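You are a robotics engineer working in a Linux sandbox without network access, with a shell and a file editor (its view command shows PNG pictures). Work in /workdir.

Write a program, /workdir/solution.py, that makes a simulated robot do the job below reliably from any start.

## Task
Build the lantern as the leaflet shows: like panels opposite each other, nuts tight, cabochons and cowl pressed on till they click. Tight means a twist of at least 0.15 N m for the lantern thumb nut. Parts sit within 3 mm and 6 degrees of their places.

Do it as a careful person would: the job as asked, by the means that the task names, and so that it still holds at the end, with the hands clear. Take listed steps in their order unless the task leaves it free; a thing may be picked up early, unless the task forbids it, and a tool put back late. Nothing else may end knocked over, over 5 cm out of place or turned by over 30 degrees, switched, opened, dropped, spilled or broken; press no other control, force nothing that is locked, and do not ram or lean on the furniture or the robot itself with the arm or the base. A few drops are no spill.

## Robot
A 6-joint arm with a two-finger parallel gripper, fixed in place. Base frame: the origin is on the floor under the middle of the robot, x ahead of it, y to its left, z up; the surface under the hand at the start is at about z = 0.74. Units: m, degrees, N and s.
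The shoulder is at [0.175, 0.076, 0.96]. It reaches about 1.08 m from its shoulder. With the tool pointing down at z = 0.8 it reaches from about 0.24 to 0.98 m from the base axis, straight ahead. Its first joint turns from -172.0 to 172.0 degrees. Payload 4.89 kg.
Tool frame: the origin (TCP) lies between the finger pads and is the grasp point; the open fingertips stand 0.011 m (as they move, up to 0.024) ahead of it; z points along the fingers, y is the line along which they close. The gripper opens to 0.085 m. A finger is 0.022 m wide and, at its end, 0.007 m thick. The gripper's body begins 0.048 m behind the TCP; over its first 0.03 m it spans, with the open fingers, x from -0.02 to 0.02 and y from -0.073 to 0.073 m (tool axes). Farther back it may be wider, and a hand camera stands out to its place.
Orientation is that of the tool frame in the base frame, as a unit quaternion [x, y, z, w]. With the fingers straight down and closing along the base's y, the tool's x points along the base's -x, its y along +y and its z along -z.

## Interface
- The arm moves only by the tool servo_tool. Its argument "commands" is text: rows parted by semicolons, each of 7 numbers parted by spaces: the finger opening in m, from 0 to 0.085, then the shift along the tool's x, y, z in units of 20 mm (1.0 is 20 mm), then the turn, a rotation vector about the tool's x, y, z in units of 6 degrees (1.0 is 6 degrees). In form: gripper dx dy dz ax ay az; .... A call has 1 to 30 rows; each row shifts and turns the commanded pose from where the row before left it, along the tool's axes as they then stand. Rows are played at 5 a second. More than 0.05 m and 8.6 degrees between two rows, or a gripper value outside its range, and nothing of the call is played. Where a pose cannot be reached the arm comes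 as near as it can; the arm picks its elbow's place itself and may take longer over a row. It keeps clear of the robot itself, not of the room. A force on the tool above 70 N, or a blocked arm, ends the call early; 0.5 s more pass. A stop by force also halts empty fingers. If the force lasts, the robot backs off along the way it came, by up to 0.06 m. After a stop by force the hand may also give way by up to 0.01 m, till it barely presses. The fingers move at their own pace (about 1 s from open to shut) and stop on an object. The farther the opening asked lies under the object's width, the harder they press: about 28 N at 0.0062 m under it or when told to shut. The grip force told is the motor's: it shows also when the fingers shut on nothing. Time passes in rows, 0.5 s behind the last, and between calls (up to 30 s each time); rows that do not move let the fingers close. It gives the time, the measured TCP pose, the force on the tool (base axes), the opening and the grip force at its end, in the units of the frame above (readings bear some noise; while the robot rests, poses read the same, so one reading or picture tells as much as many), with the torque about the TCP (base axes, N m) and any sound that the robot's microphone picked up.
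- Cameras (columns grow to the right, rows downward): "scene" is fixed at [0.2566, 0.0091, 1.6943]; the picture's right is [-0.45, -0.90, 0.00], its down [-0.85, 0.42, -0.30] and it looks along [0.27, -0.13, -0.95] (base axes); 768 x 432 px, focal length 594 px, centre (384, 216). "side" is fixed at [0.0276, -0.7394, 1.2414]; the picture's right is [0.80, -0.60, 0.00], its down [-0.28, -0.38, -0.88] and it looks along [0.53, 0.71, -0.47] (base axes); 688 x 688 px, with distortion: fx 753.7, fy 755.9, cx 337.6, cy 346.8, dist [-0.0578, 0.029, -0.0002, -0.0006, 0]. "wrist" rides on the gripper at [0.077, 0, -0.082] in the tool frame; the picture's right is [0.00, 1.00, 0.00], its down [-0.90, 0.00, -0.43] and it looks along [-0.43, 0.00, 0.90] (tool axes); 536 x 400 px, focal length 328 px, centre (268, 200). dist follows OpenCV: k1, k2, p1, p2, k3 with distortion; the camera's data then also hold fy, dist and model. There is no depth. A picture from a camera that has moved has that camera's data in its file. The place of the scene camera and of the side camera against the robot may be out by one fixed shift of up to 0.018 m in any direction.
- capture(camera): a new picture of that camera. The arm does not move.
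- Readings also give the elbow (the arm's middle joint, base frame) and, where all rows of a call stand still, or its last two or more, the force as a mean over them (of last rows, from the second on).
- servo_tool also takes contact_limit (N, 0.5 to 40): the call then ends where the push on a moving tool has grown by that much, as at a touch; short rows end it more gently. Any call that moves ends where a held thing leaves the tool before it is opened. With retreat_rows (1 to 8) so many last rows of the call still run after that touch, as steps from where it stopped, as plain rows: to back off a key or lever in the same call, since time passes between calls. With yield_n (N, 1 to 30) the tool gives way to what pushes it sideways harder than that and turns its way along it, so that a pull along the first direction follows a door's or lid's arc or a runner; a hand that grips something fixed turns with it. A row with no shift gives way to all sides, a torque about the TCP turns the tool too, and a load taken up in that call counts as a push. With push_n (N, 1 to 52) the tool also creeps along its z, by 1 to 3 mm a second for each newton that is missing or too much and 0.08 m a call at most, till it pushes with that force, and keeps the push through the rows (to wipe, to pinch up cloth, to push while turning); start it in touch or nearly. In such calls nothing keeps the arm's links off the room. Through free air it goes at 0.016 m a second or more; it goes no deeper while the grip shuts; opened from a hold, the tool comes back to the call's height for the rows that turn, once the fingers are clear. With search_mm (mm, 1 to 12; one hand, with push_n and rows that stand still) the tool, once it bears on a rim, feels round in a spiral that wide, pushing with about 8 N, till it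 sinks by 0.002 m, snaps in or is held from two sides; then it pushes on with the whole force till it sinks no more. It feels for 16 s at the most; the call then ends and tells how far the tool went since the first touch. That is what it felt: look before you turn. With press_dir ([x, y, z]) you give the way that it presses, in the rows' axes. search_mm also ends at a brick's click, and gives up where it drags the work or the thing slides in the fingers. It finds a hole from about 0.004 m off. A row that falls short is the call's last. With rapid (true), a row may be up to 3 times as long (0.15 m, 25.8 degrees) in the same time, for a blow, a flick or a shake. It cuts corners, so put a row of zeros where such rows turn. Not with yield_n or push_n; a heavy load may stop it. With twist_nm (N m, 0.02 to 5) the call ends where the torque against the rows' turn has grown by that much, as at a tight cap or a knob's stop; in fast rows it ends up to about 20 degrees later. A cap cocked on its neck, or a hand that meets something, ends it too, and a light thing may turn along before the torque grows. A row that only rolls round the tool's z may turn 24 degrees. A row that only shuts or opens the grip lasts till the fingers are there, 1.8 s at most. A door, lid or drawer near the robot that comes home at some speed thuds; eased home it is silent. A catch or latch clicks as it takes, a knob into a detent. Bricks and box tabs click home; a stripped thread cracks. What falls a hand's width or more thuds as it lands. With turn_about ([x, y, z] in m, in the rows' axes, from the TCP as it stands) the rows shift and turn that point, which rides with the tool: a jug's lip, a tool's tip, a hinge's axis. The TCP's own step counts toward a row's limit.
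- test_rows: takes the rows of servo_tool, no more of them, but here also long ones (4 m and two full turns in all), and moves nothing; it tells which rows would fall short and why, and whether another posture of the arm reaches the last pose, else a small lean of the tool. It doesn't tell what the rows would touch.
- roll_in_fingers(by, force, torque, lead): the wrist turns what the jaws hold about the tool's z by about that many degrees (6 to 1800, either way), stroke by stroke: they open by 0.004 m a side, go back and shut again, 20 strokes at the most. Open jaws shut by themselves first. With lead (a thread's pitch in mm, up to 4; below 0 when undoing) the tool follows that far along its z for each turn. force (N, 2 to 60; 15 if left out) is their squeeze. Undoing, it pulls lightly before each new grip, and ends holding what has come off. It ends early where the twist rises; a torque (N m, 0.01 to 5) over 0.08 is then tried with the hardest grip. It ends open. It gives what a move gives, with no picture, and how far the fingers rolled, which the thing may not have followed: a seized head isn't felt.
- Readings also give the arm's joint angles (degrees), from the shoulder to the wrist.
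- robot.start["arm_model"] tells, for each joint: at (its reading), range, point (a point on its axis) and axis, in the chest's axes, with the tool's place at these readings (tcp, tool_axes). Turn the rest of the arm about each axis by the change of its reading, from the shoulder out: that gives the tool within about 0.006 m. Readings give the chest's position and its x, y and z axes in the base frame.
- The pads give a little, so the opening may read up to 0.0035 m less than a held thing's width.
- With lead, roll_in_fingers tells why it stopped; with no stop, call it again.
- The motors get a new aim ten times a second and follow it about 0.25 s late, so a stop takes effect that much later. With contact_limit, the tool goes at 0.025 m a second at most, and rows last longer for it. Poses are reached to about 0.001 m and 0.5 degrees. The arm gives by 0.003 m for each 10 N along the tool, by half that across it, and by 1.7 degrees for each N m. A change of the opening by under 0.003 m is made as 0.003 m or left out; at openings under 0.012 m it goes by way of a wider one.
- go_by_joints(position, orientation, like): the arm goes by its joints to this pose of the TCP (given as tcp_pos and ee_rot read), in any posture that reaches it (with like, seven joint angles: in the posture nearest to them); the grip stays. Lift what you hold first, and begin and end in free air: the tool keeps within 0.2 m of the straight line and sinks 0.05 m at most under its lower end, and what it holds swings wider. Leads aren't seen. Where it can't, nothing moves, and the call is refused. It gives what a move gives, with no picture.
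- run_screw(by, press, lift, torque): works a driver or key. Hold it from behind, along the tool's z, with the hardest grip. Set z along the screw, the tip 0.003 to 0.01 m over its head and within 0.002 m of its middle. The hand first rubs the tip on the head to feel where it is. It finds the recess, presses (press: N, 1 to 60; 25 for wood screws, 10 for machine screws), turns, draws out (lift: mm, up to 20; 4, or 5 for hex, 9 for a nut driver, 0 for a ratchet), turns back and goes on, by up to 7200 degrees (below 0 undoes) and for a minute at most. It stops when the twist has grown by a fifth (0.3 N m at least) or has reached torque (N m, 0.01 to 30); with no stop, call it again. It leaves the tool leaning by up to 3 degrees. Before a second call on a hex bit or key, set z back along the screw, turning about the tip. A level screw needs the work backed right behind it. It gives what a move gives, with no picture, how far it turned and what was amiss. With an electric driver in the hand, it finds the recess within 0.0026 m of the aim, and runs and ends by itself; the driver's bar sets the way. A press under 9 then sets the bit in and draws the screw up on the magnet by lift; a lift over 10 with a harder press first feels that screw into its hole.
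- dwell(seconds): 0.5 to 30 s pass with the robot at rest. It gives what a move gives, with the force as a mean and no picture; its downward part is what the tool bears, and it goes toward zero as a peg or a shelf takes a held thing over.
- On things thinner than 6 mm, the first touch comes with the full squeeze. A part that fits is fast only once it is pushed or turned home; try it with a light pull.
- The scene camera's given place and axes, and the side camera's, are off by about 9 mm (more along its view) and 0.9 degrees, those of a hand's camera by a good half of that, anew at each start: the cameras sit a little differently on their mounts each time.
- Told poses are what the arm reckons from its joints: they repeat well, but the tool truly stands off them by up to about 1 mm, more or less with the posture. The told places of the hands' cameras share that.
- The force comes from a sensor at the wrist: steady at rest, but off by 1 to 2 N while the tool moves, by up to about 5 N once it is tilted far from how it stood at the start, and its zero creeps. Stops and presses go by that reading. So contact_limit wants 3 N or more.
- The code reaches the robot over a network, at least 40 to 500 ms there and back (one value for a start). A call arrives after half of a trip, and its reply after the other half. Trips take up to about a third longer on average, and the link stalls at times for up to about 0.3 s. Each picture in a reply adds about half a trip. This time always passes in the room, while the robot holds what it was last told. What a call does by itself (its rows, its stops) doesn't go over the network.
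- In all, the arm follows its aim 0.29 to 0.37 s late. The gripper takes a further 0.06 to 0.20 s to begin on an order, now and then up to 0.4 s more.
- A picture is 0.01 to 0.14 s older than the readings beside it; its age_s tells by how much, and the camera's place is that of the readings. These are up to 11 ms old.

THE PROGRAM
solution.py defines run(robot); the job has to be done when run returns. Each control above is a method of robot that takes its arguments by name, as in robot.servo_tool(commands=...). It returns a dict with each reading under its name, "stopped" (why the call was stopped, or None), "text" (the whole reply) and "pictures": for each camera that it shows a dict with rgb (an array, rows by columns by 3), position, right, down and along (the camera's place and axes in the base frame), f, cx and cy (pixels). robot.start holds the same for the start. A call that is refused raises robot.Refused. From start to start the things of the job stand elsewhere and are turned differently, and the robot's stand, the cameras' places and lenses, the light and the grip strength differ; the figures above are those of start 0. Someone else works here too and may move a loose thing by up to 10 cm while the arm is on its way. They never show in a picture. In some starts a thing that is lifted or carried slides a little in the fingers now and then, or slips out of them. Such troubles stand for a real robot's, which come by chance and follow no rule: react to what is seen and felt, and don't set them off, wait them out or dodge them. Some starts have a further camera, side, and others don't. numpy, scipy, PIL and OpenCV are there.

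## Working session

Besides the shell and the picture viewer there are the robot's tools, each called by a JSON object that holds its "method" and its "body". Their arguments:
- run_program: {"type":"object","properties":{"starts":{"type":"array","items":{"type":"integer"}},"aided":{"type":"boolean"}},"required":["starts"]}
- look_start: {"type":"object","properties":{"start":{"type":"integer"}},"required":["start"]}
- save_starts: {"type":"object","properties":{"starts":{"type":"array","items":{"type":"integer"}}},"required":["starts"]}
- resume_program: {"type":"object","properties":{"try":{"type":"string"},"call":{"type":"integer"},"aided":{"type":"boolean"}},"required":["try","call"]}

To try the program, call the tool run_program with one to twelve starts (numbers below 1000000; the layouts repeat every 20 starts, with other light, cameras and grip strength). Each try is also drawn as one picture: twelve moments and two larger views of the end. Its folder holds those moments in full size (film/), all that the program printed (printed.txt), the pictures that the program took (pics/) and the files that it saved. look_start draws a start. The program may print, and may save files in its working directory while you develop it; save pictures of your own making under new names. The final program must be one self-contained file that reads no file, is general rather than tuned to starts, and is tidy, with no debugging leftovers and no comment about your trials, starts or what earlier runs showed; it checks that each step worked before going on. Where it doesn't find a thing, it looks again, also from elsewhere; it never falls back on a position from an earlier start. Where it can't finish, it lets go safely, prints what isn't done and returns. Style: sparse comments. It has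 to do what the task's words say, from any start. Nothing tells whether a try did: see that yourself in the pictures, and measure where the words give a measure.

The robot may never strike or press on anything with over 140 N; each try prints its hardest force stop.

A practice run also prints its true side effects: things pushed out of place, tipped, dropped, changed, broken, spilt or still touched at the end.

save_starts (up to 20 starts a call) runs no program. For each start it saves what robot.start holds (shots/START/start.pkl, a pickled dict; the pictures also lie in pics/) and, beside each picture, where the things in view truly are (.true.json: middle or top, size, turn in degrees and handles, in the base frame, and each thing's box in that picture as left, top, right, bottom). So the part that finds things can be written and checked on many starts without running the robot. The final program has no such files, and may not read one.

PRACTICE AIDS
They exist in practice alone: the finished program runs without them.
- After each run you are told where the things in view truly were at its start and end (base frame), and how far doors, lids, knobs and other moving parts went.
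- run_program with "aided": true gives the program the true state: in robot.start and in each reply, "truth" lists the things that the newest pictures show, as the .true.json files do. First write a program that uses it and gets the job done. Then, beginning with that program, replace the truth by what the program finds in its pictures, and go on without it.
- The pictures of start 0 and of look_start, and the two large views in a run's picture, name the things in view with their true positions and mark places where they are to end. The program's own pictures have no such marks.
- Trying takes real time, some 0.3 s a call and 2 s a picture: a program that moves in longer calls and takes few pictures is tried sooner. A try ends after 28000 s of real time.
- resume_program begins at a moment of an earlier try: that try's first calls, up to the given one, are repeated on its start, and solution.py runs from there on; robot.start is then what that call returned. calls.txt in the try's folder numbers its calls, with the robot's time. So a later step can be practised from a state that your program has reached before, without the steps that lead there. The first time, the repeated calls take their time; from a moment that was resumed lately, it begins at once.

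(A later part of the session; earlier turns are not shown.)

View /workdir/w/m0.png

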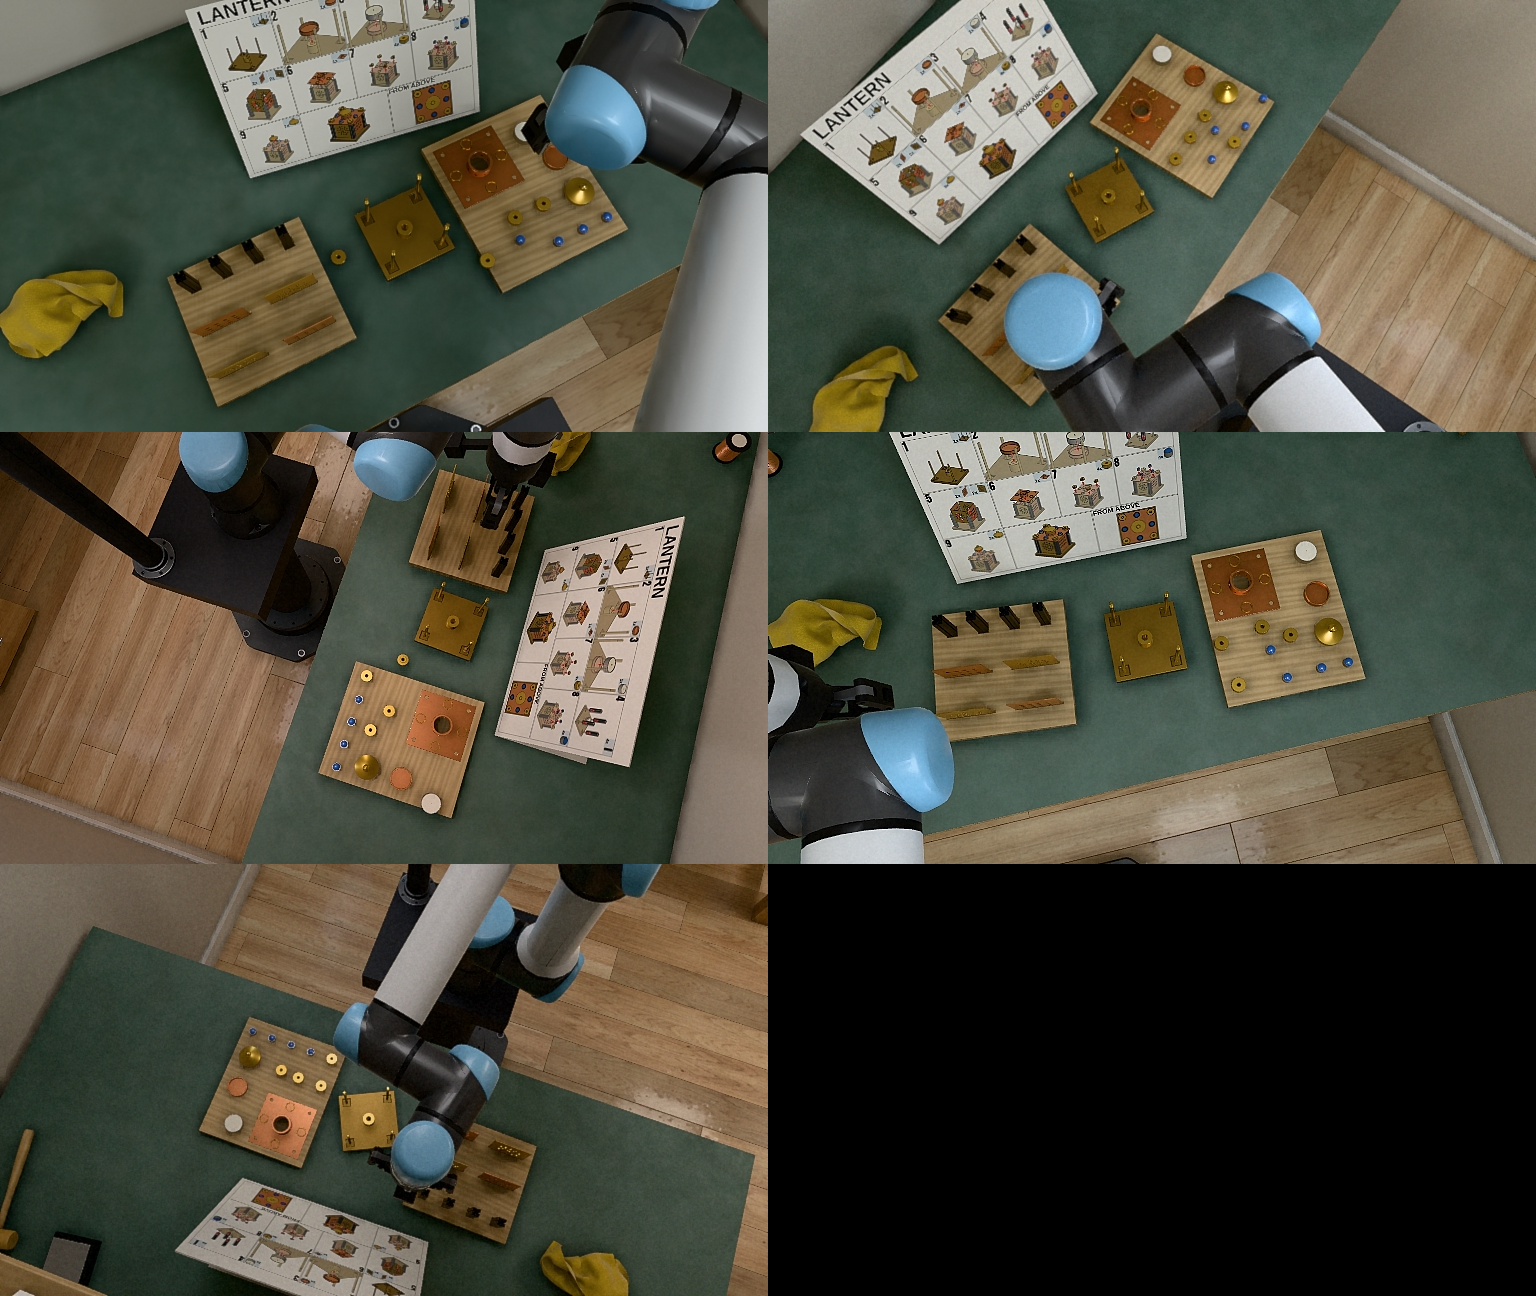

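View /workdir/w/m1.png

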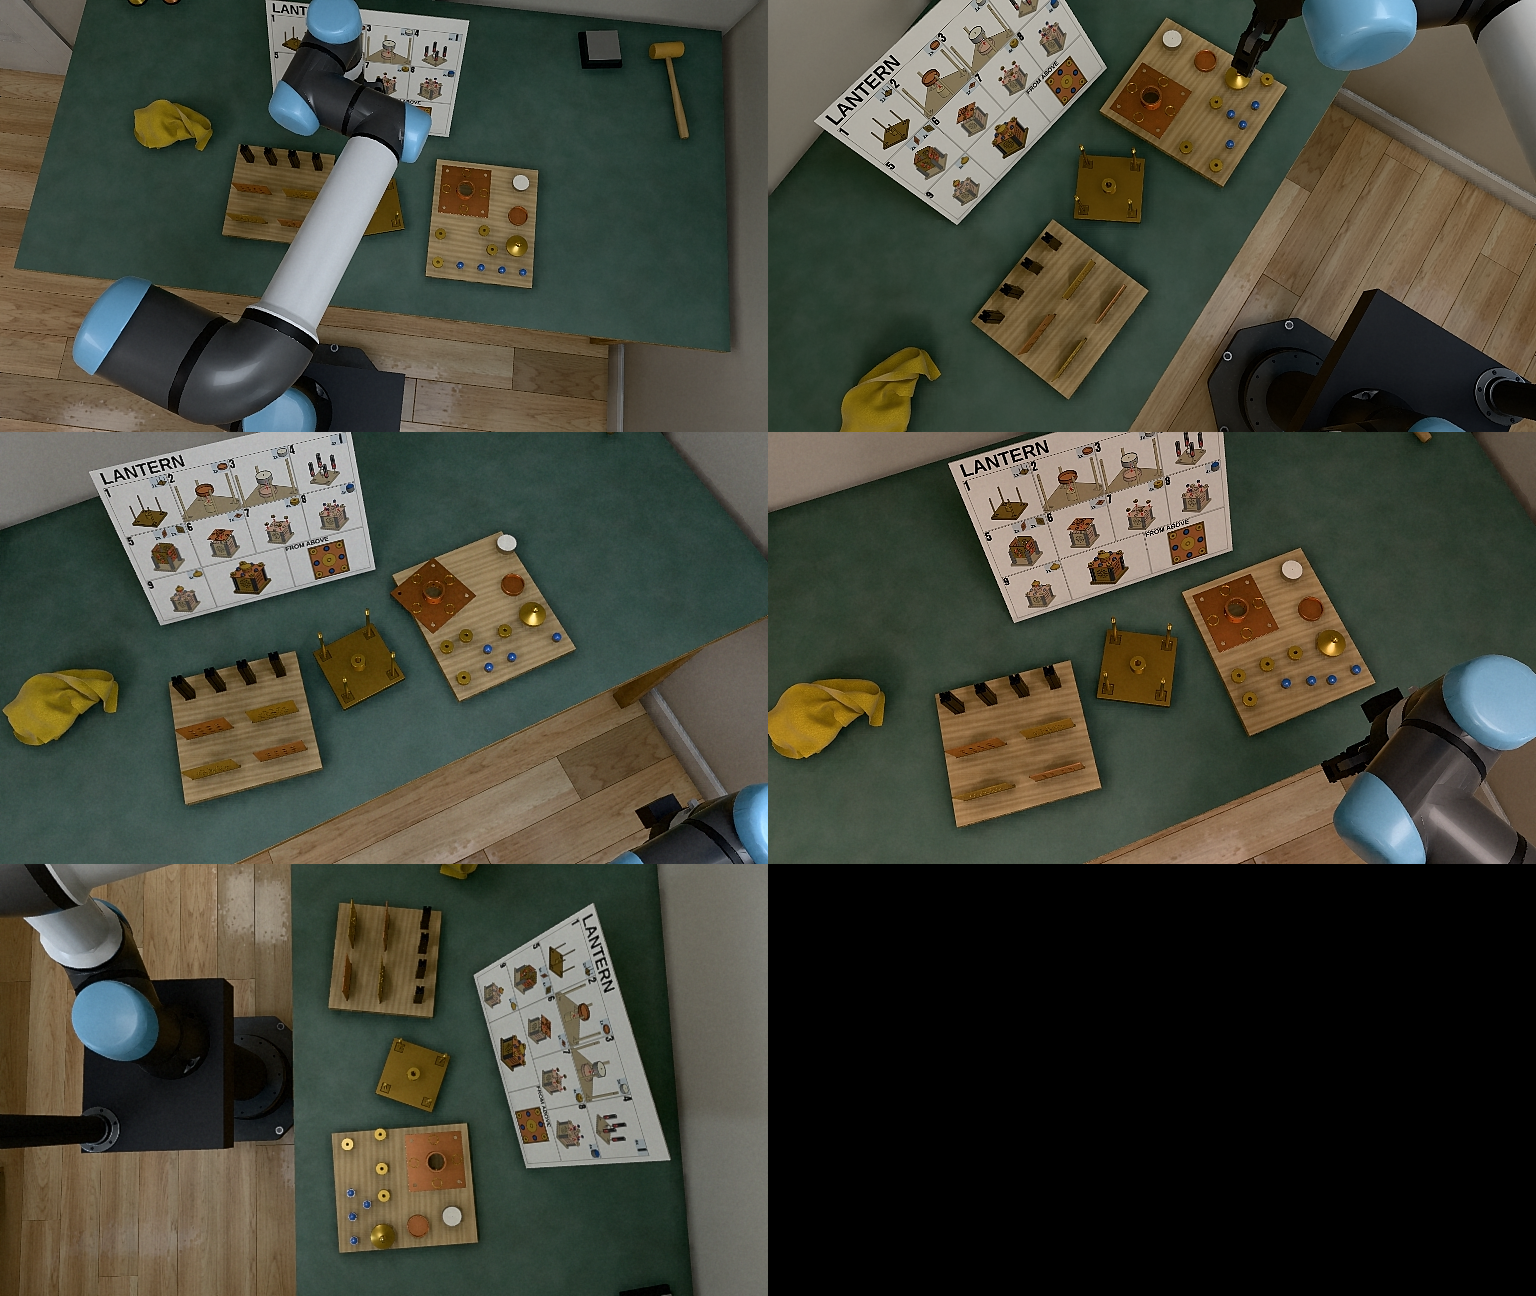

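View /workdir/w/m2.png

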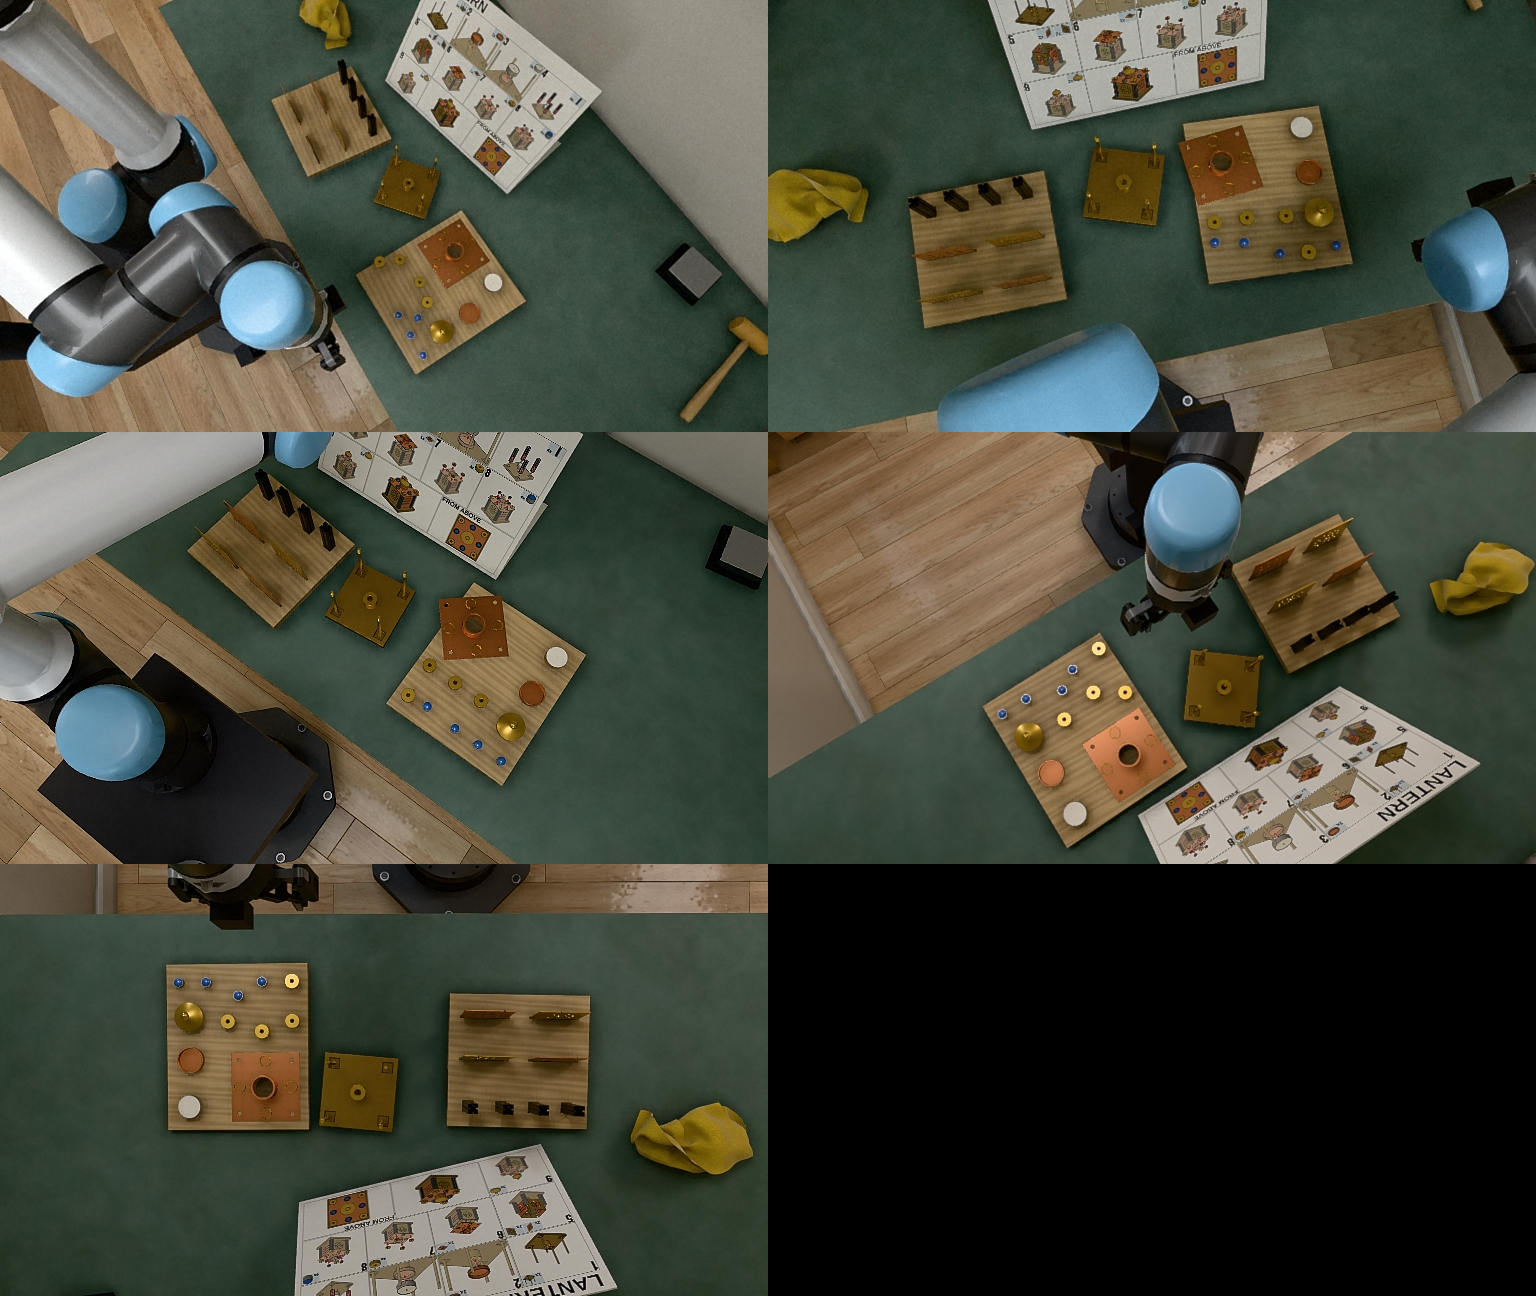

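View /workdir/w/m3.png

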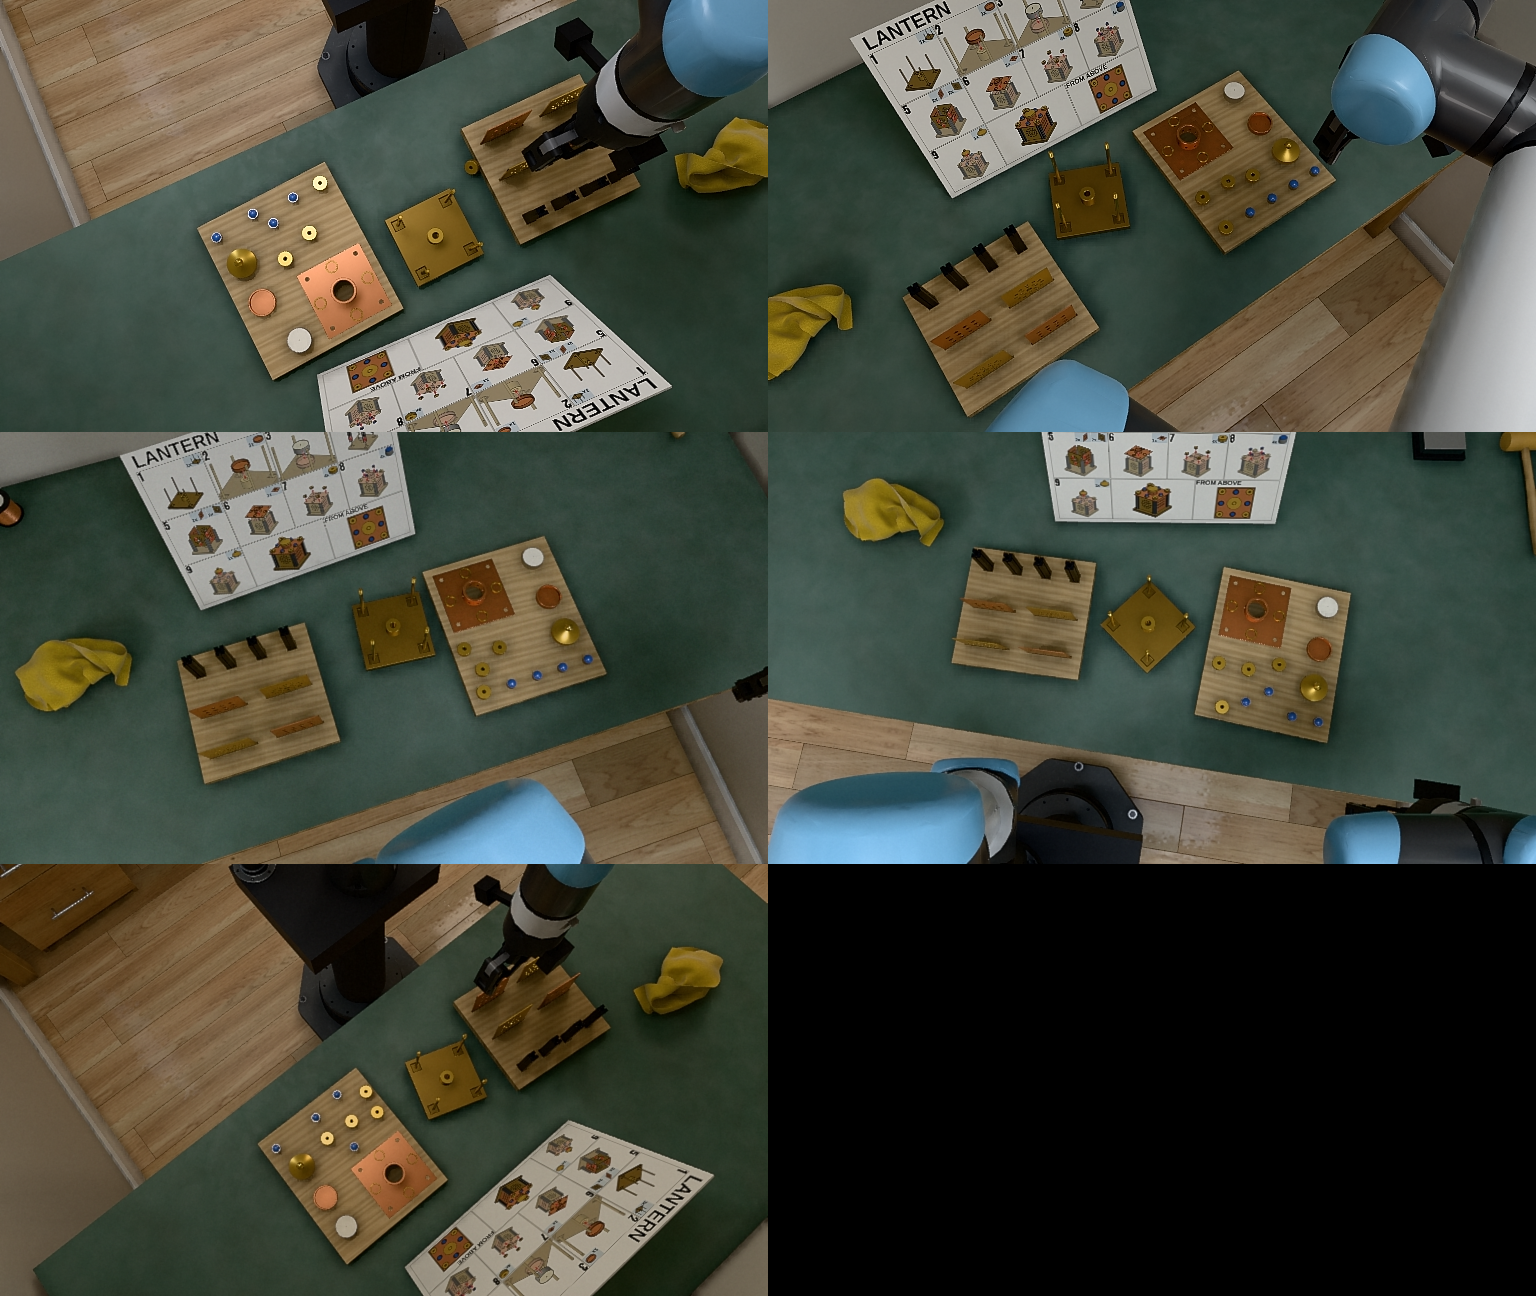

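```bash
cd /workdir; python3 -c "
import json
for i in range(20):
    t=json.load(open(f'shots/{i}/pics/000_scene.true.json'))['things']
    print('--',i,len(t))
    print('; '.join(f\"{x['name'].split()[-1][:4]}{x['name'][0]} {x['centre'][0]:.3f} {x['centre'][1]:.3f} {x['foot_top_z'][0]:.3f} y{x['yaw']:.0f}\" for x in t))
" | head -c 14000
```

```text
-- 0 16
basel 0.491 -0.146 0.740 y-90; postg 0.556 0.196 0.744 y-90; postg 0.556 0.142 0.744 y-90; postg 0.556 0.088 0.744 y-90; postg 0.556 0.034 0.744 y-90; paneb 0.406 0.172 0.744 y-90; paneb 0.476 0.058 0.744 y-90; panec 0.406 0.058 0.744 y-90; panec 0.476 0.172 0.744 y-90; cupc 0.492 -0.438 0.744 y-90; light 0.554 -0.412 0.754 y173; roofl 0.538 -0.312 0.754 y-90; nutl 0.500 -0.030 0.740 y95; cabor 0.392 -0.307 0.754 y124; nutl 0.428 -0.318 0.754 y-90; cabor 0.362 -0.362 0.754 y-90
-- 1 16
basel 0.586 -0.227 0.740 y65; postg 0.659 0.095 0.744 y-95; postg 0.655 0.041 0.744 y-95; postg 0.650 -0.013 0.744 y-95; postg 0.645 -0.067 0.744 y-95; paneb 0.508 0.084 0.744 y-95; paneb 0.568 -0.036 0.744 y-95; panec 0.498 -0.029 0.744 y-95; panec 0.578 0.078 0.744 y-95; cupc 0.598 -0.534 0.744 y-88; light 0.676 -0.531 0.754 y-88; roofl 0.640 -0.406 0.754 y-88; nutl 0.528 -0.362 0.754 y-88; cabor 0.499 -0.457 0.754 y-176; nutl 0.530 -0.416 0.754 y-88; cabor 0.471 -0.403 0.754 y-29
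-- 2 16
basel 0.548 -0.101 0.740 y177; postg 0.606 0.196 0.744 y-90; postg 0.606 0.142 0.744 y-90; postg 0.606 0.088 0.744 y-90; postg 0.606 0.034 0.744 y-90; paneb 0.456 0.172 0.744 y-90; paneb 0.526 0.058 0.744 y-90; panec 0.456 0.058 0.744 y-90; panec 0.526 0.172 0.744 y-90; cupc 0.542 -0.438 0.744 y-90; light 0.612 -0.464 0.754 y-25; roofl 0.588 -0.312 0.754 y-90; nutl 0.473 -0.206 0.740 y40; cabor 0.412 -0.315 0.754 y-90; nutl 0.478 -0.318 0.754 y-90; cabor 0.412 -0.362 0.754 y-90
-- 3 16
basel 0.624 -0.242 0.740 y88; postg 0.714 0.080 0.744 y-95; postg 0.709 0.026 0.744 y-95; postg 0.704 -0.028 0.744 y-95; postg 0.699 -0.082 0.744 y-95; paneb 0.562 0.070 0.744 y-95; paneb 0.622 -0.050 0.744 y-95; panec 0.552 -0.044 0.744 y-95; panec 0.632 0.063 0.744 y-95; cupc 0.638 -0.554 0.744 y-91; light 0.716 -0.555 0.754 y-91; roofl 0.686 -0.429 0.754 y-91; nutl 0.587 -0.368 0.754 y33; cabor 0.505 -0.461 0.754 y-9; nutl 0.600 -0.443 0.754 y-178; cabor 0.558 -0.447 0.754 y-126
-- 4 16
basel 0.463 -0.089 0.740 y25; postg 0.577 0.237 0.744 y-91; postg 0.576 0.183 0.744 y-91; postg 0.575 0.129 0.744 y-91; postg 0.574 0.075 0.744 y-91; paneb 0.427 0.216 0.744 y-91; paneb 0.495 0.100 0.744 y-91; panec 0.425 0.102 0.744 y-91; panec 0.497 0.214 0.744 y-91; cupc 0.492 -0.388 0.744 y-90; light 0.571 -0.361 0.754 y151; roofl 0.538 -0.262 0.754 y-90; nutl 0.428 -0.214 0.754 y-90; cabor 0.362 -0.265 0.754 y-90; nutl 0.428 -0.268 0.754 y-90; cabor 0.362 -0.312 0.754 y-90
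-- 5 16
basel 0.525 -0.104 0.740 y-74; postg 0.606 0.196 0.744 y-90; postg 0.606 0.142 0.744 y-90; postg 0.606 0.088 0.744 y-90; postg 0.606 0.034 0.744 y-90; paneb 0.456 0.172 0.744 y-90; paneb 0.526 0.058 0.744 y-90; panec 0.456 0.058 0.744 y-90; panec 0.526 0.172 0.744 y-90; cupc 0.542 -0.438 0.744 y-90; light 0.620 -0.438 0.754 y-90; roofl 0.588 -0.312 0.754 y-90; nutl 0.478 -0.264 0.754 y-90; cabor 0.412 -0.315 0.754 y-90; nutl 0.497 -0.362 0.754 y1; cabor 0.412 -0.362 0.754 y-90
-- 6 16
basel 0.657 -0.122 0.740 y119; postg 0.689 0.183 0.744 y-94; postg 0.686 0.129 0.744 y-94; postg 0.682 0.075 0.744 y-94; postg 0.679 0.021 0.744 y-94; paneb 0.538 0.168 0.744 y-94; paneb 0.601 0.050 0.744 y-94; panec 0.531 0.054 0.744 y-94; panec 0.608 0.164 0.744 y-94; cupc 0.642 -0.438 0.744 y-90; light 0.720 -0.438 0.754 y-90; roofl 0.688 -0.312 0.754 y-90; nutl 0.578 -0.264 0.754 y-90; cabor 0.512 -0.315 0.754 y-90; nutl 0.520 -0.466 0.754 y175; cabor 0.512 -0.362 0.754 y-90
-- 7 16
basel 0.667 -0.206 0.740 y-176; postg 0.737 0.087 0.744 y-99; postg 0.728 0.033 0.744 y-99; postg 0.719 -0.020 0.744 y-99; postg 0.710 -0.073 0.744 y-99; paneb 0.585 0.087 0.744 y-99; paneb 0.635 -0.037 0.744 y-99; panec 0.566 -0.025 0.744 y-99; panec 0.654 0.076 0.744 y-99; cupc 0.692 -0.538 0.744 y-90; light 0.774 -0.569 0.754 y-35; roofl 0.738 -0.392 0.754 y109; nutl 0.628 -0.364 0.754 y-90; cabor 0.562 -0.415 0.754 y-90; nutl 0.633 -0.406 0.754 y46; cabor 0.562 -0.462 0.754 y-90
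-- 8 16
basel 0.704 -0.262 0.740 y-119; postg 0.745 0.040 0.744 y-96; postg 0.739 -0.014 0.744 y-96; postg 0.733 -0.067 0.744 y-96; postg 0.727 -0.121 0.744 y-96; paneb 0.593 0.033 0.744 y-96; paneb 0.650 -0.088 0.744 y-96; panec 0.580 -0.081 0.744 y-96; panec 0.663 0.025 0.744 y-96; cupc 0.691 -0.586 0.744 y-89; light 0.769 -0.585 0.754 y-89; roofl 0.735 -0.460 0.754 y-89; nutl 0.624 -0.413 0.754 y-89; cabor 0.583 -0.484 0.754 y-11; nutl 0.625 -0.467 0.754 y-89; cabor 0.572 -0.526 0.754 y71
-- 9 16
basel 0.543 -0.075 0.740 y-111; postg 0.579 0.243 0.744 y-97; postg 0.572 0.190 0.744 y-97; postg 0.565 0.136 0.744 y-97; postg 0.559 0.083 0.744 y-97; paneb 0.427 0.238 0.744 y-97; paneb 0.483 0.116 0.744 y-97; panec 0.413 0.125 0.744 y-97; panec 0.496 0.229 0.744 y-97; cupc 0.542 -0.383 0.744 y-87; light 0.611 -0.364 0.754 y-32; roofl 0.583 -0.255 0.754 y-87; nutl 0.472 -0.197 0.754 y-151; cabor 0.441 -0.336 0.754 y81; nutl 0.473 -0.266 0.754 y-87; cabor 0.409 -0.313 0.754 y-87
-- 10 16
basel 0.588 -0.176 0.740 y-142; postg 0.604 0.146 0.744 y-95; postg 0.599 0.093 0.744 y-95; postg 0.594 0.039 0.744 y-95; postg 0.589 -0.015 0.744 y-95; paneb 0.453 0.136 0.744 y-95; paneb 0.512 0.016 0.744 y-95; panec 0.443 0.023 0.744 y-95; panec 0.523 0.130 0.744 y-95; cupc 0.542 -0.488 0.744 y-90; light 0.620 -0.461 0.754 y-27; roofl 0.588 -0.362 0.754 y-90; nutl 0.478 -0.314 0.754 y-90; cabor 0.444 -0.438 0.754 y103; nutl 0.488 -0.378 0.754 y-72; cabor 0.412 -0.412 0.754 y-90
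-- 11 16
basel 0.538 -0.128 0.740 y-109; postg 0.556 0.196 0.744 y-90; postg 0.556 0.142 0.744 y-90; postg 0.556 0.088 0.744 y-90; postg 0.556 0.034 0.744 y-90; paneb 0.406 0.172 0.744 y-90; paneb 0.476 0.058 0.744 y-90; panec 0.406 0.058 0.744 y-90; panec 0.476 0.172 0.744 y-90; cupc 0.495 -0.440 0.744 y-94; light 0.573 -0.445 0.754 y-94; roofl 0.540 -0.296 0.754 y-85; nutl 0.443 -0.262 0.754 y-94; cabor 0.400 -0.302 0.754 y-18; nutl 0.439 -0.316 0.754 y-94; cabor 0.370 -0.355 0.754 y-94
-- 12 16
basel 0.465 -0.107 0.740 y-84; postg 0.528 0.184 0.744 y-96; postg 0.522 0.130 0.744 y-96; postg 0.517 0.076 0.744 y-96; postg 0.511 0.023 0.744 y-96; paneb 0.376 0.175 0.744 y-96; paneb 0.435 0.054 0.744 y-96; panec 0.365 0.061 0.744 y-96; panec 0.446 0.168 0.744 y-96; cupc 0.492 -0.438 0.744 y-90; light 0.570 -0.438 0.754 y-90; roofl 0.535 -0.287 0.754 y39; nutl 0.428 -0.264 0.754 y-90; cabor 0.366 -0.302 0.754 y-10; nutl 0.428 -0.318 0.754 y-90; cabor 0.362 -0.362 0.754 y-90
-- 13 16
basel 0.627 -0.269 0.740 y-39; postg 0.651 0.045 0.744 y-95; postg 0.646 -0.009 0.744 y-95; postg 0.642 -0.063 0.744 y-95; postg 0.637 -0.117 0.744 y-95; paneb 0.500 0.034 0.744 y-95; paneb 0.559 -0.085 0.744 y-95; panec 0.490 -0.079 0.744 y-95; panec 0.570 0.028 0.744 y-95; cupc 0.592 -0.595 0.744 y-89; light 0.670 -0.593 0.754 y-89; roofl 0.636 -0.468 0.754 y-89; nutl 0.543 -0.417 0.754 y173; cabor 0.460 -0.474 0.754 y-89; nutl 0.514 -0.464 0.754 y54; cabor 0.482 -0.508 0.754 y-32
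-- 14 16
basel 0.693 -0.204 0.740 y175; postg 0.717 0.141 0.744 y-91; postg 0.716 0.087 0.744 y-91; postg 0.715 0.033 0.744 y-91; postg 0.714 -0.021 0.744 y-91; paneb 0.566 0.119 0.744 y-91; paneb 0.635 0.004 0.744 y-91; panec 0.565 0.005 0.744 y-91; panec 0.636 0.118 0.744 y-91; cupc 0.642 -0.487 0.744 y-89; light 0.720 -0.486 0.754 y-89; roofl 0.686 -0.360 0.754 y-89; nutl 0.575 -0.314 0.754 y-89; cabor 0.510 -0.366 0.754 y-89; nutl 0.593 -0.365 0.754 y81; cabor 0.533 -0.406 0.754 y-56
-- 15 16
basel 0.567 -0.223 0.740 y1; postg 0.606 0.096 0.744 y-90; postg 0.606 0.042 0.744 y-90; postg 0.606 -0.012 0.744 y-90; postg 0.606 -0.066 0.744 y-90; paneb 0.456 0.072 0.744 y-90; paneb 0.526 -0.042 0.744 y-90; panec 0.456 -0.042 0.744 y-90; panec 0.526 0.072 0.744 y-90; cupc 0.543 -0.525 0.744 y-87; light 0.624 -0.494 0.754 y145; roofl 0.583 -0.397 0.754 y-87; nutl 0.486 -0.111 0.734 y74; cabor 0.407 -0.409 0.754 y-87; nutl 0.473 -0.408 0.754 y-87; cabor 0.433 -0.455 0.754 y168
-- 16 16
basel 0.641 -0.207 0.740 y66; postg 0.627 0.095 0.744 y-90; postg 0.628 0.041 0.744 y-90; postg 0.628 -0.013 0.744 y-90; postg 0.629 -0.067 0.744 y-90; paneb 0.478 0.070 0.744 y-90; paneb 0.549 -0.044 0.744 y-90; panec 0.479 -0.044 0.744 y-90; panec 0.548 0.070 0.744 y-90; cupc 0.591 -0.540 0.744 y-91; light 0.669 -0.541 0.754 y-91; roofl 0.638 -0.415 0.754 y-91; nutl 0.529 -0.366 0.754 y-91; cabor 0.462 -0.416 0.754 y-91; nutl 0.528 -0.420 0.754 y-91; cabor 0.462 -0.463 0.754 y-91
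-- 17 16
basel 0.620 -0.154 0.740 y175; postg 0.645 0.188 0.744 y-90; postg 0.645 0.134 0.744 y-90; postg 0.645 0.080 0.744 y-90; postg 0.646 0.026 0.744 y-90; paneb 0.495 0.163 0.744 y-90; paneb 0.566 0.050 0.744 y-90; panec 0.496 0.049 0.744 y-90; panec 0.565 0.164 0.744 y-90; cupc 0.592 -0.438 0.744 y-90; light 0.670 -0.438 0.754 y-90; roofl 0.638 -0.312 0.754 y-90; nutl 0.544 -0.259 0.754 y-90; cabor 0.462 -0.315 0.754 y-90; nutl 0.528 -0.318 0.754 y-90; cabor 0.462 -0.362 0.754 y-90
-- 18 16
basel 0.531 -0.166 0.740 y53; postg 0.593 0.144 0.744 y-88; postg 0.595 0.090 0.744 y-88; postg 0.596 0.036 0.744 y-88; postg 0.597 -0.018 0.744 y-88; paneb 0.444 0.116 0.744 y-88; paneb 0.517 0.004 0.744 y-88; panec 0.447 0.002 0.744 y-88; panec 0.514 0.118 0.744 y-88; cupc 0.536 -0.480 0.744 y-93; light 0.614 -0.484 0.754 y-93; roofl 0.588 -0.356 0.754 y-93; nutl 0.481 -0.303 0.754 y-93; cabor 0.420 -0.359 0.754 y-4; nutl 0.478 -0.356 0.754 y-93; cabor 0.445 -0.398 0.754 y51
-- 19 16
basel 0.512 -0.159 0.740 y-19; postg 0.608 0.134 0.744 y-96; postg 0.602 0.081 0.744 y-96; postg 0.596 0.027 0.744 y-96; postg 0.590 -0.027 0.744 y-96; paneb 0.456 0.127 0.744 y-96; paneb 0.513 0.006 0.744 y-96; panec 0.444 0.014 0.744 y-96; panec 0.526 0.119 0.744 y-96; cupc 0.539 -0.481 0.744 y-91; light 0.604 -0.483 0.754 y-79; roofl 0.587 -0.356 0.754 y-91; nutl 0.478 -0.306 0.754 y-91; cabor 0.401 -0.343 0.754 y151; nutl 0.460 -0.354 0.754 y84; cabor 0.410 -0.402 0.754 y-91
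```

```bash
cd /workdir; grep -o '"name": "lantern thumb nut"[^}]*' shots/15/pics/000_scene.true.json
cat > solution.py <<'E'
import time, pickle
import numpy as np, cv2
from scipy.spatial.transform import Rotation as Rot

CAM=np.array([0.077,0,-0.082])
def down(yaw): return Rot.from_euler('z',yaw,degrees=True)*Rot.from_quat([0,1,0,0])
def run(robot):
    st={'r':robot.start}
    def move(p,R,g=0.085):
        r=st['r']; p0=np.array(r['tcp_pos']); R0=Rot.from_quat(r['ee_rot'])
        rv=(R0.inv()*R).as_rotvec(degrees=True)
        n=max(1,int(np.ceil(max(np.linalg.norm(p-p0)/0.04,np.linalg.norm(rv)/8))))
        rows=[]
        for i in range(n):
            Ri=R0*Rot.from_rotvec(rv*i/n,degrees=True)
            d=Ri.inv().apply((p-p0)/n)/0.02
            rows.append(' '.join(f'{x:.5f}' for x in [g,*d,*(rv/n/6)]))
        t=time.time()
        for k in range(0,n,30):
            st['r']=robot.servo_tool(commands=';'.join(rows[k:k+30]))
        r=st['r']
        print('move',np.round(p,4),r['tcp_pos'],r['t'],list(r.get('pictures',{})),round(time.time()-t,2),r['stopped'])
    def look(pt,dist,yaw,tilt):
        R=down(yaw)*Rot.from_euler('y',tilt,degrees=True)
        cam=np.array(pt)-dist*R.apply([-0.43,0,0.903])
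        move(cam-R.apply(CAM),R)
        t=time.time()
        c=robot.capture(camera='wrist'); print('cap',round(time.time()-t,2),c.keys(),c['text'])
        st['r']=c if 'tcp_pos' in c else st['r']
    print([k for k in dir(robot) if not k.startswith('_')])
    print(robot.start['truth'])
    look([0.72,-0.10,0.86],0.33,0,-10)
    print(st['r']['text'])
    look([0.491,-0.146,0.78],0.25,0,0)
    look([0.491,-0.146,0.78],0.25,0,25)
    look([0.556,0.115,0.82],0.17,0,25)
    look([0.556,0.115,0.82],0.17,0,0)
    look([0.44,0.115,0.80],0.2,0,0)
    look([0.538,-0.312,0.76],0.15,0,0)
    look([0.52,-0.43,0.76],0.15,0,0)
    look([0.40,-0.40,0.76],0.15,0,0)
    look([0.40,-0.30,0.76],0.15,0,0)
E
```

```text
"name": "lantern thumb nut", "centre": [0.486, -0.111, 0.75], "size": [0.024, 0.024, 0.014], "yaw": 74.0, "tilt": 45, "foot_top_z": [0.734, 0.766], "box": [464, 159, 480, 175]
"name": "lantern thumb nut", "centre": [0.473, -0.408, 0.761], "size": [0.024, 0.024, 0.014], "yaw": -87.0, "tilt": 0, "foot_top_z": [0.754, 0.768], "box": [302, 226, 317, 241]
```

{"method": "run_program", "body": {"starts": [0], "aided": true}}

```text
start 0: the program ran to its end; ended at 26 s after 20 calls; force stops 0; side effects: none; picture: runs/002_start0/film.png
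truly, at the start (base frame, m): lantern base middle [0.491, -0.146, 0.796], turned -90.0 degrees; grooved post middle [0.556, 0.196, 0.788], turned -90.0 degrees; grooved post middle [0.556, 0.142, 0.788], turned -90.0 degrees; grooved post middle [0.556, 0.088, 0.788], turned -90.0 degrees; grooved post middle [0.556, 0.034, 0.788], turned -90.0 degrees; brass lantern panel middle [0.406, 0.172, 0.785], turned -90.0 degrees; brass lantern panel middle [0.476, 0.058, 0.785], turned -90.0 degrees; copper lantern panel middle [0.406, 0.058, 0.785], turned -90.0 degrees; copper lantern panel middle [0.476, 0.172, 0.785], turned -90.0 degrees; candle cup middle [0.492, -0.438, 0.754], turned -90.0 degrees; tea light middle [0.554, -0.412, 0.762], turned 173.0 degrees; lantern roof middle [0.538, -0.312, 0.765], turned -90.0 degrees; lantern thumb nut middle [0.5, -0.03, 0.747], turned 95.0 degrees; resin cabochon middle [0.392, -0.307, 0.762], turned 124.0 degrees; lantern thumb nut middle [0.428, -0.318, 0.761], turned -90.0 degrees; resin cabochon middle [0.362, -0.362, 0.762], turned -90.0 degrees
truly, at the end (base frame, m): lantern base middle [0.538, -0.327, 0.796], turned -143.0 degrees; grooved post middle [0.556, 0.196, 0.788], turned -90.0 degrees; grooved post middle [0.556, 0.142, 0.788], turned -90.0 degrees; grooved post middle [0.556, 0.088, 0.788], turned -90.0 degrees; grooved post middle [0.556, 0.034, 0.788], turned -90.0 degrees; brass lantern panel middle [0.406, 0.172, 0.785], turned -90.0 degrees; brass lantern panel middle [0.476, 0.058, 0.785], turned -90.0 degrees; copper lantern panel middle [0.406, 0.058, 0.785], turned -90.0 degrees; copper lantern panel middle [0.476, 0.172, 0.785], turned -90.0 degrees; candle cup middle [0.419, -0.586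, 0.754], turned -110.0 degrees; tea light middle [0.49, -0.577, 0.762], turned 153.0 degrees; lantern roof middle [0.508, -0.478, 0.765], turned -109.0 degrees; lantern thumb nut middle [0.5, -0.03, 0.747], turned 95.0 degrees; resin cabochon middle [0.372, -0.426, 0.762], turned 104.0 degrees; lantern thumb nut middle [0.402, -0.449, 0.761], turned -110.0 degrees; resin cabochon middle [0.324, -0.468, 0.762], turned -111.0 degrees
e': 'lantern thumb nut', 'centre': [0.5, -0.03, 0.747], 'size': [0.024, 0.024, 0.014], 'yaw': 95.0, 'tilt': 0, 'foot_top_z': [0.74, 0.754]}, {'name': 'resin cabochon', 'centre': [0.392, -0.307, 0.762], 'size': [0.016, 0.016, 0.015], 'yaw': 124.0, 'tilt': 0, 'foot_top_z': [0.754, 0.769]}, {'name': 'lantern thumb nut', 'centre': [0.428, -0.318, 0.761], 'size': [0.024, 0.024, 0.014], 'yaw': -90.0, 'tilt': 0, 'foot_top_z': [0.754, 0.768]}, {'name': 'resin cabochon', 'centre': [0.362, -0.362, 0.762], 'size': [0.016, 0.016, 0.015], 'yaw': -90.0, 'tilt': 0, 'foot_top_z': [0.754, 0.769]}]
move [ 0.6186 -0.1     1.0614] [0.619, -0.0991, 1.061] 2.5 [] 0.54 None
cap 0.39 dict_keys(['stopped', 'text', 'taken', 'truth', 'pictures']) taken
t: 2.5
tcp_pos: [0.619, -0.0991, 1.061]
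ee_rot: [0.0, 0.996, -0.001, 0.085]
ft_force: [-0.3, 0.9, -0.4]
ft_torque: [-0.14, -0.05, -0.02]
width: 0.0852
grasp_force: 0.0
joint angles: [-25.5, 4.3, 0.0, 100.4, 113.5, 85.9, -25.2]
elbow: [0.092, -0.007, 1.384]
joints allow a turn about the tool's z of: [200.0, -150.0]
chest position: [0.0, 0.0002, 0.96]
chest axes: [[1.0, 0.0001, 0.0], [-0.0001, 1.0, 0.0], [0.0, 0.0, 1.0]]
move [ 0.4605 -0.146   0.9238] [0.4602, -0.1465, 0.9238] 5.1 [] 0.48 None
cap 0.4 dict_keys(['stopped', 'text', 'taken', 'truth', 'pictures']) taken
move [ 0.5241 -0.146   0.9232] [0.5243, -0.1459, 0.9227] 7.3 [] 0.38 None
cap 0.3 dict_keys(['stopped', 'text', 'taken', 'truth', 'pictures']) taken
move [0.5898 0.115  0.8832] [0.5905, 0.1153, 0.8839] 10.1 [] 0.49 None
cap 0.37 dict_keys(['stopped', 'text', 'taken', 'truth', 'pictures']) taken
move [0.5599 0.115  0.8915] [0.5596, 0.1144, 0.8914] 12.2 [] 0.37 None
cap 0.3 dict_keys(['stopped', 'text', 'taken', 'truth', 'pictures']) taken
move [0.431  0.115  0.8986] [0.4311, 0.1148, 0.8988] 14.6 [] 0.38 None
cap 0.29 dict_keys(['stopped', 'text', 'taken', 'truth', 'pictures']) taken
move [ 0.5505 -0.312   0.8134] [0.5497, -0.3096, 0.8143] 18.4 [] 1.03 None
cap 0.44 dict_keys(['stopped', 'text', 'taken', 'truth', 'pictures']) taken
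move [ 0.5325 -0.43    0.8134] [0.5338, -0.4286, 0.8143] 20.6 [] 1.31 None
cap 0.48 dict_keys(['stopped', 'text', 'taken', 'truth', 'pictures']) taken
move [ 0.4125 -0.4     0.8134] [0.4119, -0.4047, 0.8139] 23.0 [] 0.94 None
cap 0.36 dict_keys(['stopped', 'text', 'taken', 'truth', 'pictures']) taken
move [ 0.4125 -0.3     0.8134] [0.412, -0.2999, 0.8127] 24.9 [] 0.45 None
cap 0.37 dict_keys(['stopped', 'text', 'taken', 'truth', 'pictures']) taken
```

```bash
cd /workdir; ls -R runs/002_start0 | head -80; head -c 600 runs/002_start0/printed.txt; cat runs/002_start0/calls.txt | cut -c1-200 | head -8
cat > w/mm.py <<'E'
import sys,cv2,numpy as np
# mm.py out scale cols files...   (file may be name:x0,y0,x1,y1)
out,s,c=sys.argv[1],float(sys.argv[2]),int(sys.argv[3])
ims=[]
for f in sys.argv[4:]:
    n,_,b=f.partition(':'); im=cv2.imread(n)
    if b: x0,y0,x1,y1=map(int,b.split(',')); im=im[y0:y1,x0:x1]
    ims.append(cv2.resize(im,None,fx=s,fy=s,interpolation=cv2.INTER_CUBIC if s>=1 else cv2.INTER_AREA))
h=max(i.shape[0] for i in ims);w=max(i.shape[1] for i in ims)
ims=[cv2.copyMakeBorder(i,0,h-i.shape[0],0,w-i.shape[1],0) for i in ims]
while len(ims)%c: ims.append(np.zeros_like(ims[0]))
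cv2.imwrite(out,np.vstack([np.hstack(ims[k:k+c]) for k in range(0,len(ims),c)]))
E
```

```text
runs/002_start0:
calls.txt
film
film.png
pics
printed.txt
solution.py

runs/002_start0/film:
00_0s.png
01_0s.png
02_5s.png
03_5s.png
04_10s.png
05_10s.png
06_18s.png
07_18s.png
08_25s.png
09_25s.png
10_26s.png
11_26s.png

runs/002_start0/pics:
000_scene.json
000_scene.png
000_side.json
000_side.png
000_wrist.json
000_wrist.png
002_wrist.json
002_wrist.png
005_wrist.json
005_wrist.png
007_wrist.json
007_wrist.png
010_wrist.json
010_wrist.png
012_wrist.json
012_wrist.png
014_wrist.json
014_wrist.png
017_wrist.json
017_wrist.png
019_wrist.json
019_wrist.png
021_wrist.json
021_wrist.png
024_wrist.json
024_wrist.png
['Refused', 'start']
[{'name': 'lantern base', 'centre': [0.491, -0.146, 0.796], 'size': [0.124, 0.124, 0.113], 'yaw': -90.0, 'tilt': 0, 'foot_top_z': [0.74, 0.853]}, {'name': 'grooved post', 'centre': [0.556, 0.196, 0.788], 'size': [0.016, 0.016, 0.088], 'yaw': -90.0, 'tilt': 0, 'foot_top_z': [0.744, 0.832]}, {'name': 'grooved post', 'centre': [0.556, 0.142, 0.788], 'size': [0.016, 0.016, 0.088], 'yaw': -90.0, 'tilt': 0, 'foot_top_z': [0.744, 0.832]}, {'name': 'grooved post', 'centre': [0.556, 0.088, 0.788], 'size': [0.016, 0.016, 0.088], 'yaw': -90.0, 'tilt': 0, 'foot_top_z': [0.744, 0.832]}1 2.5 s servo_tool
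2 2.8 s capture
3 5.1 s servo_tool
4 5.4 s capture
5 7.3 s servo_tool
6 7.6 s capture
7 10.1 s servo_tool
8 10.4 s capture
```

```bash
cd /workdir/runs/002_start0/pics; python3 /workdir/w/mm.py /workdir/w/a.png 2.5 1 002_wrist.png; python3 /workdir/w/mm.py /workdir/w/b.png 1.6 2 005_wrist.png 007_wrist.png 010_wrist.png 012_wrist.png 014_wrist.png 017_wrist.png
```

```text
(no output)
```

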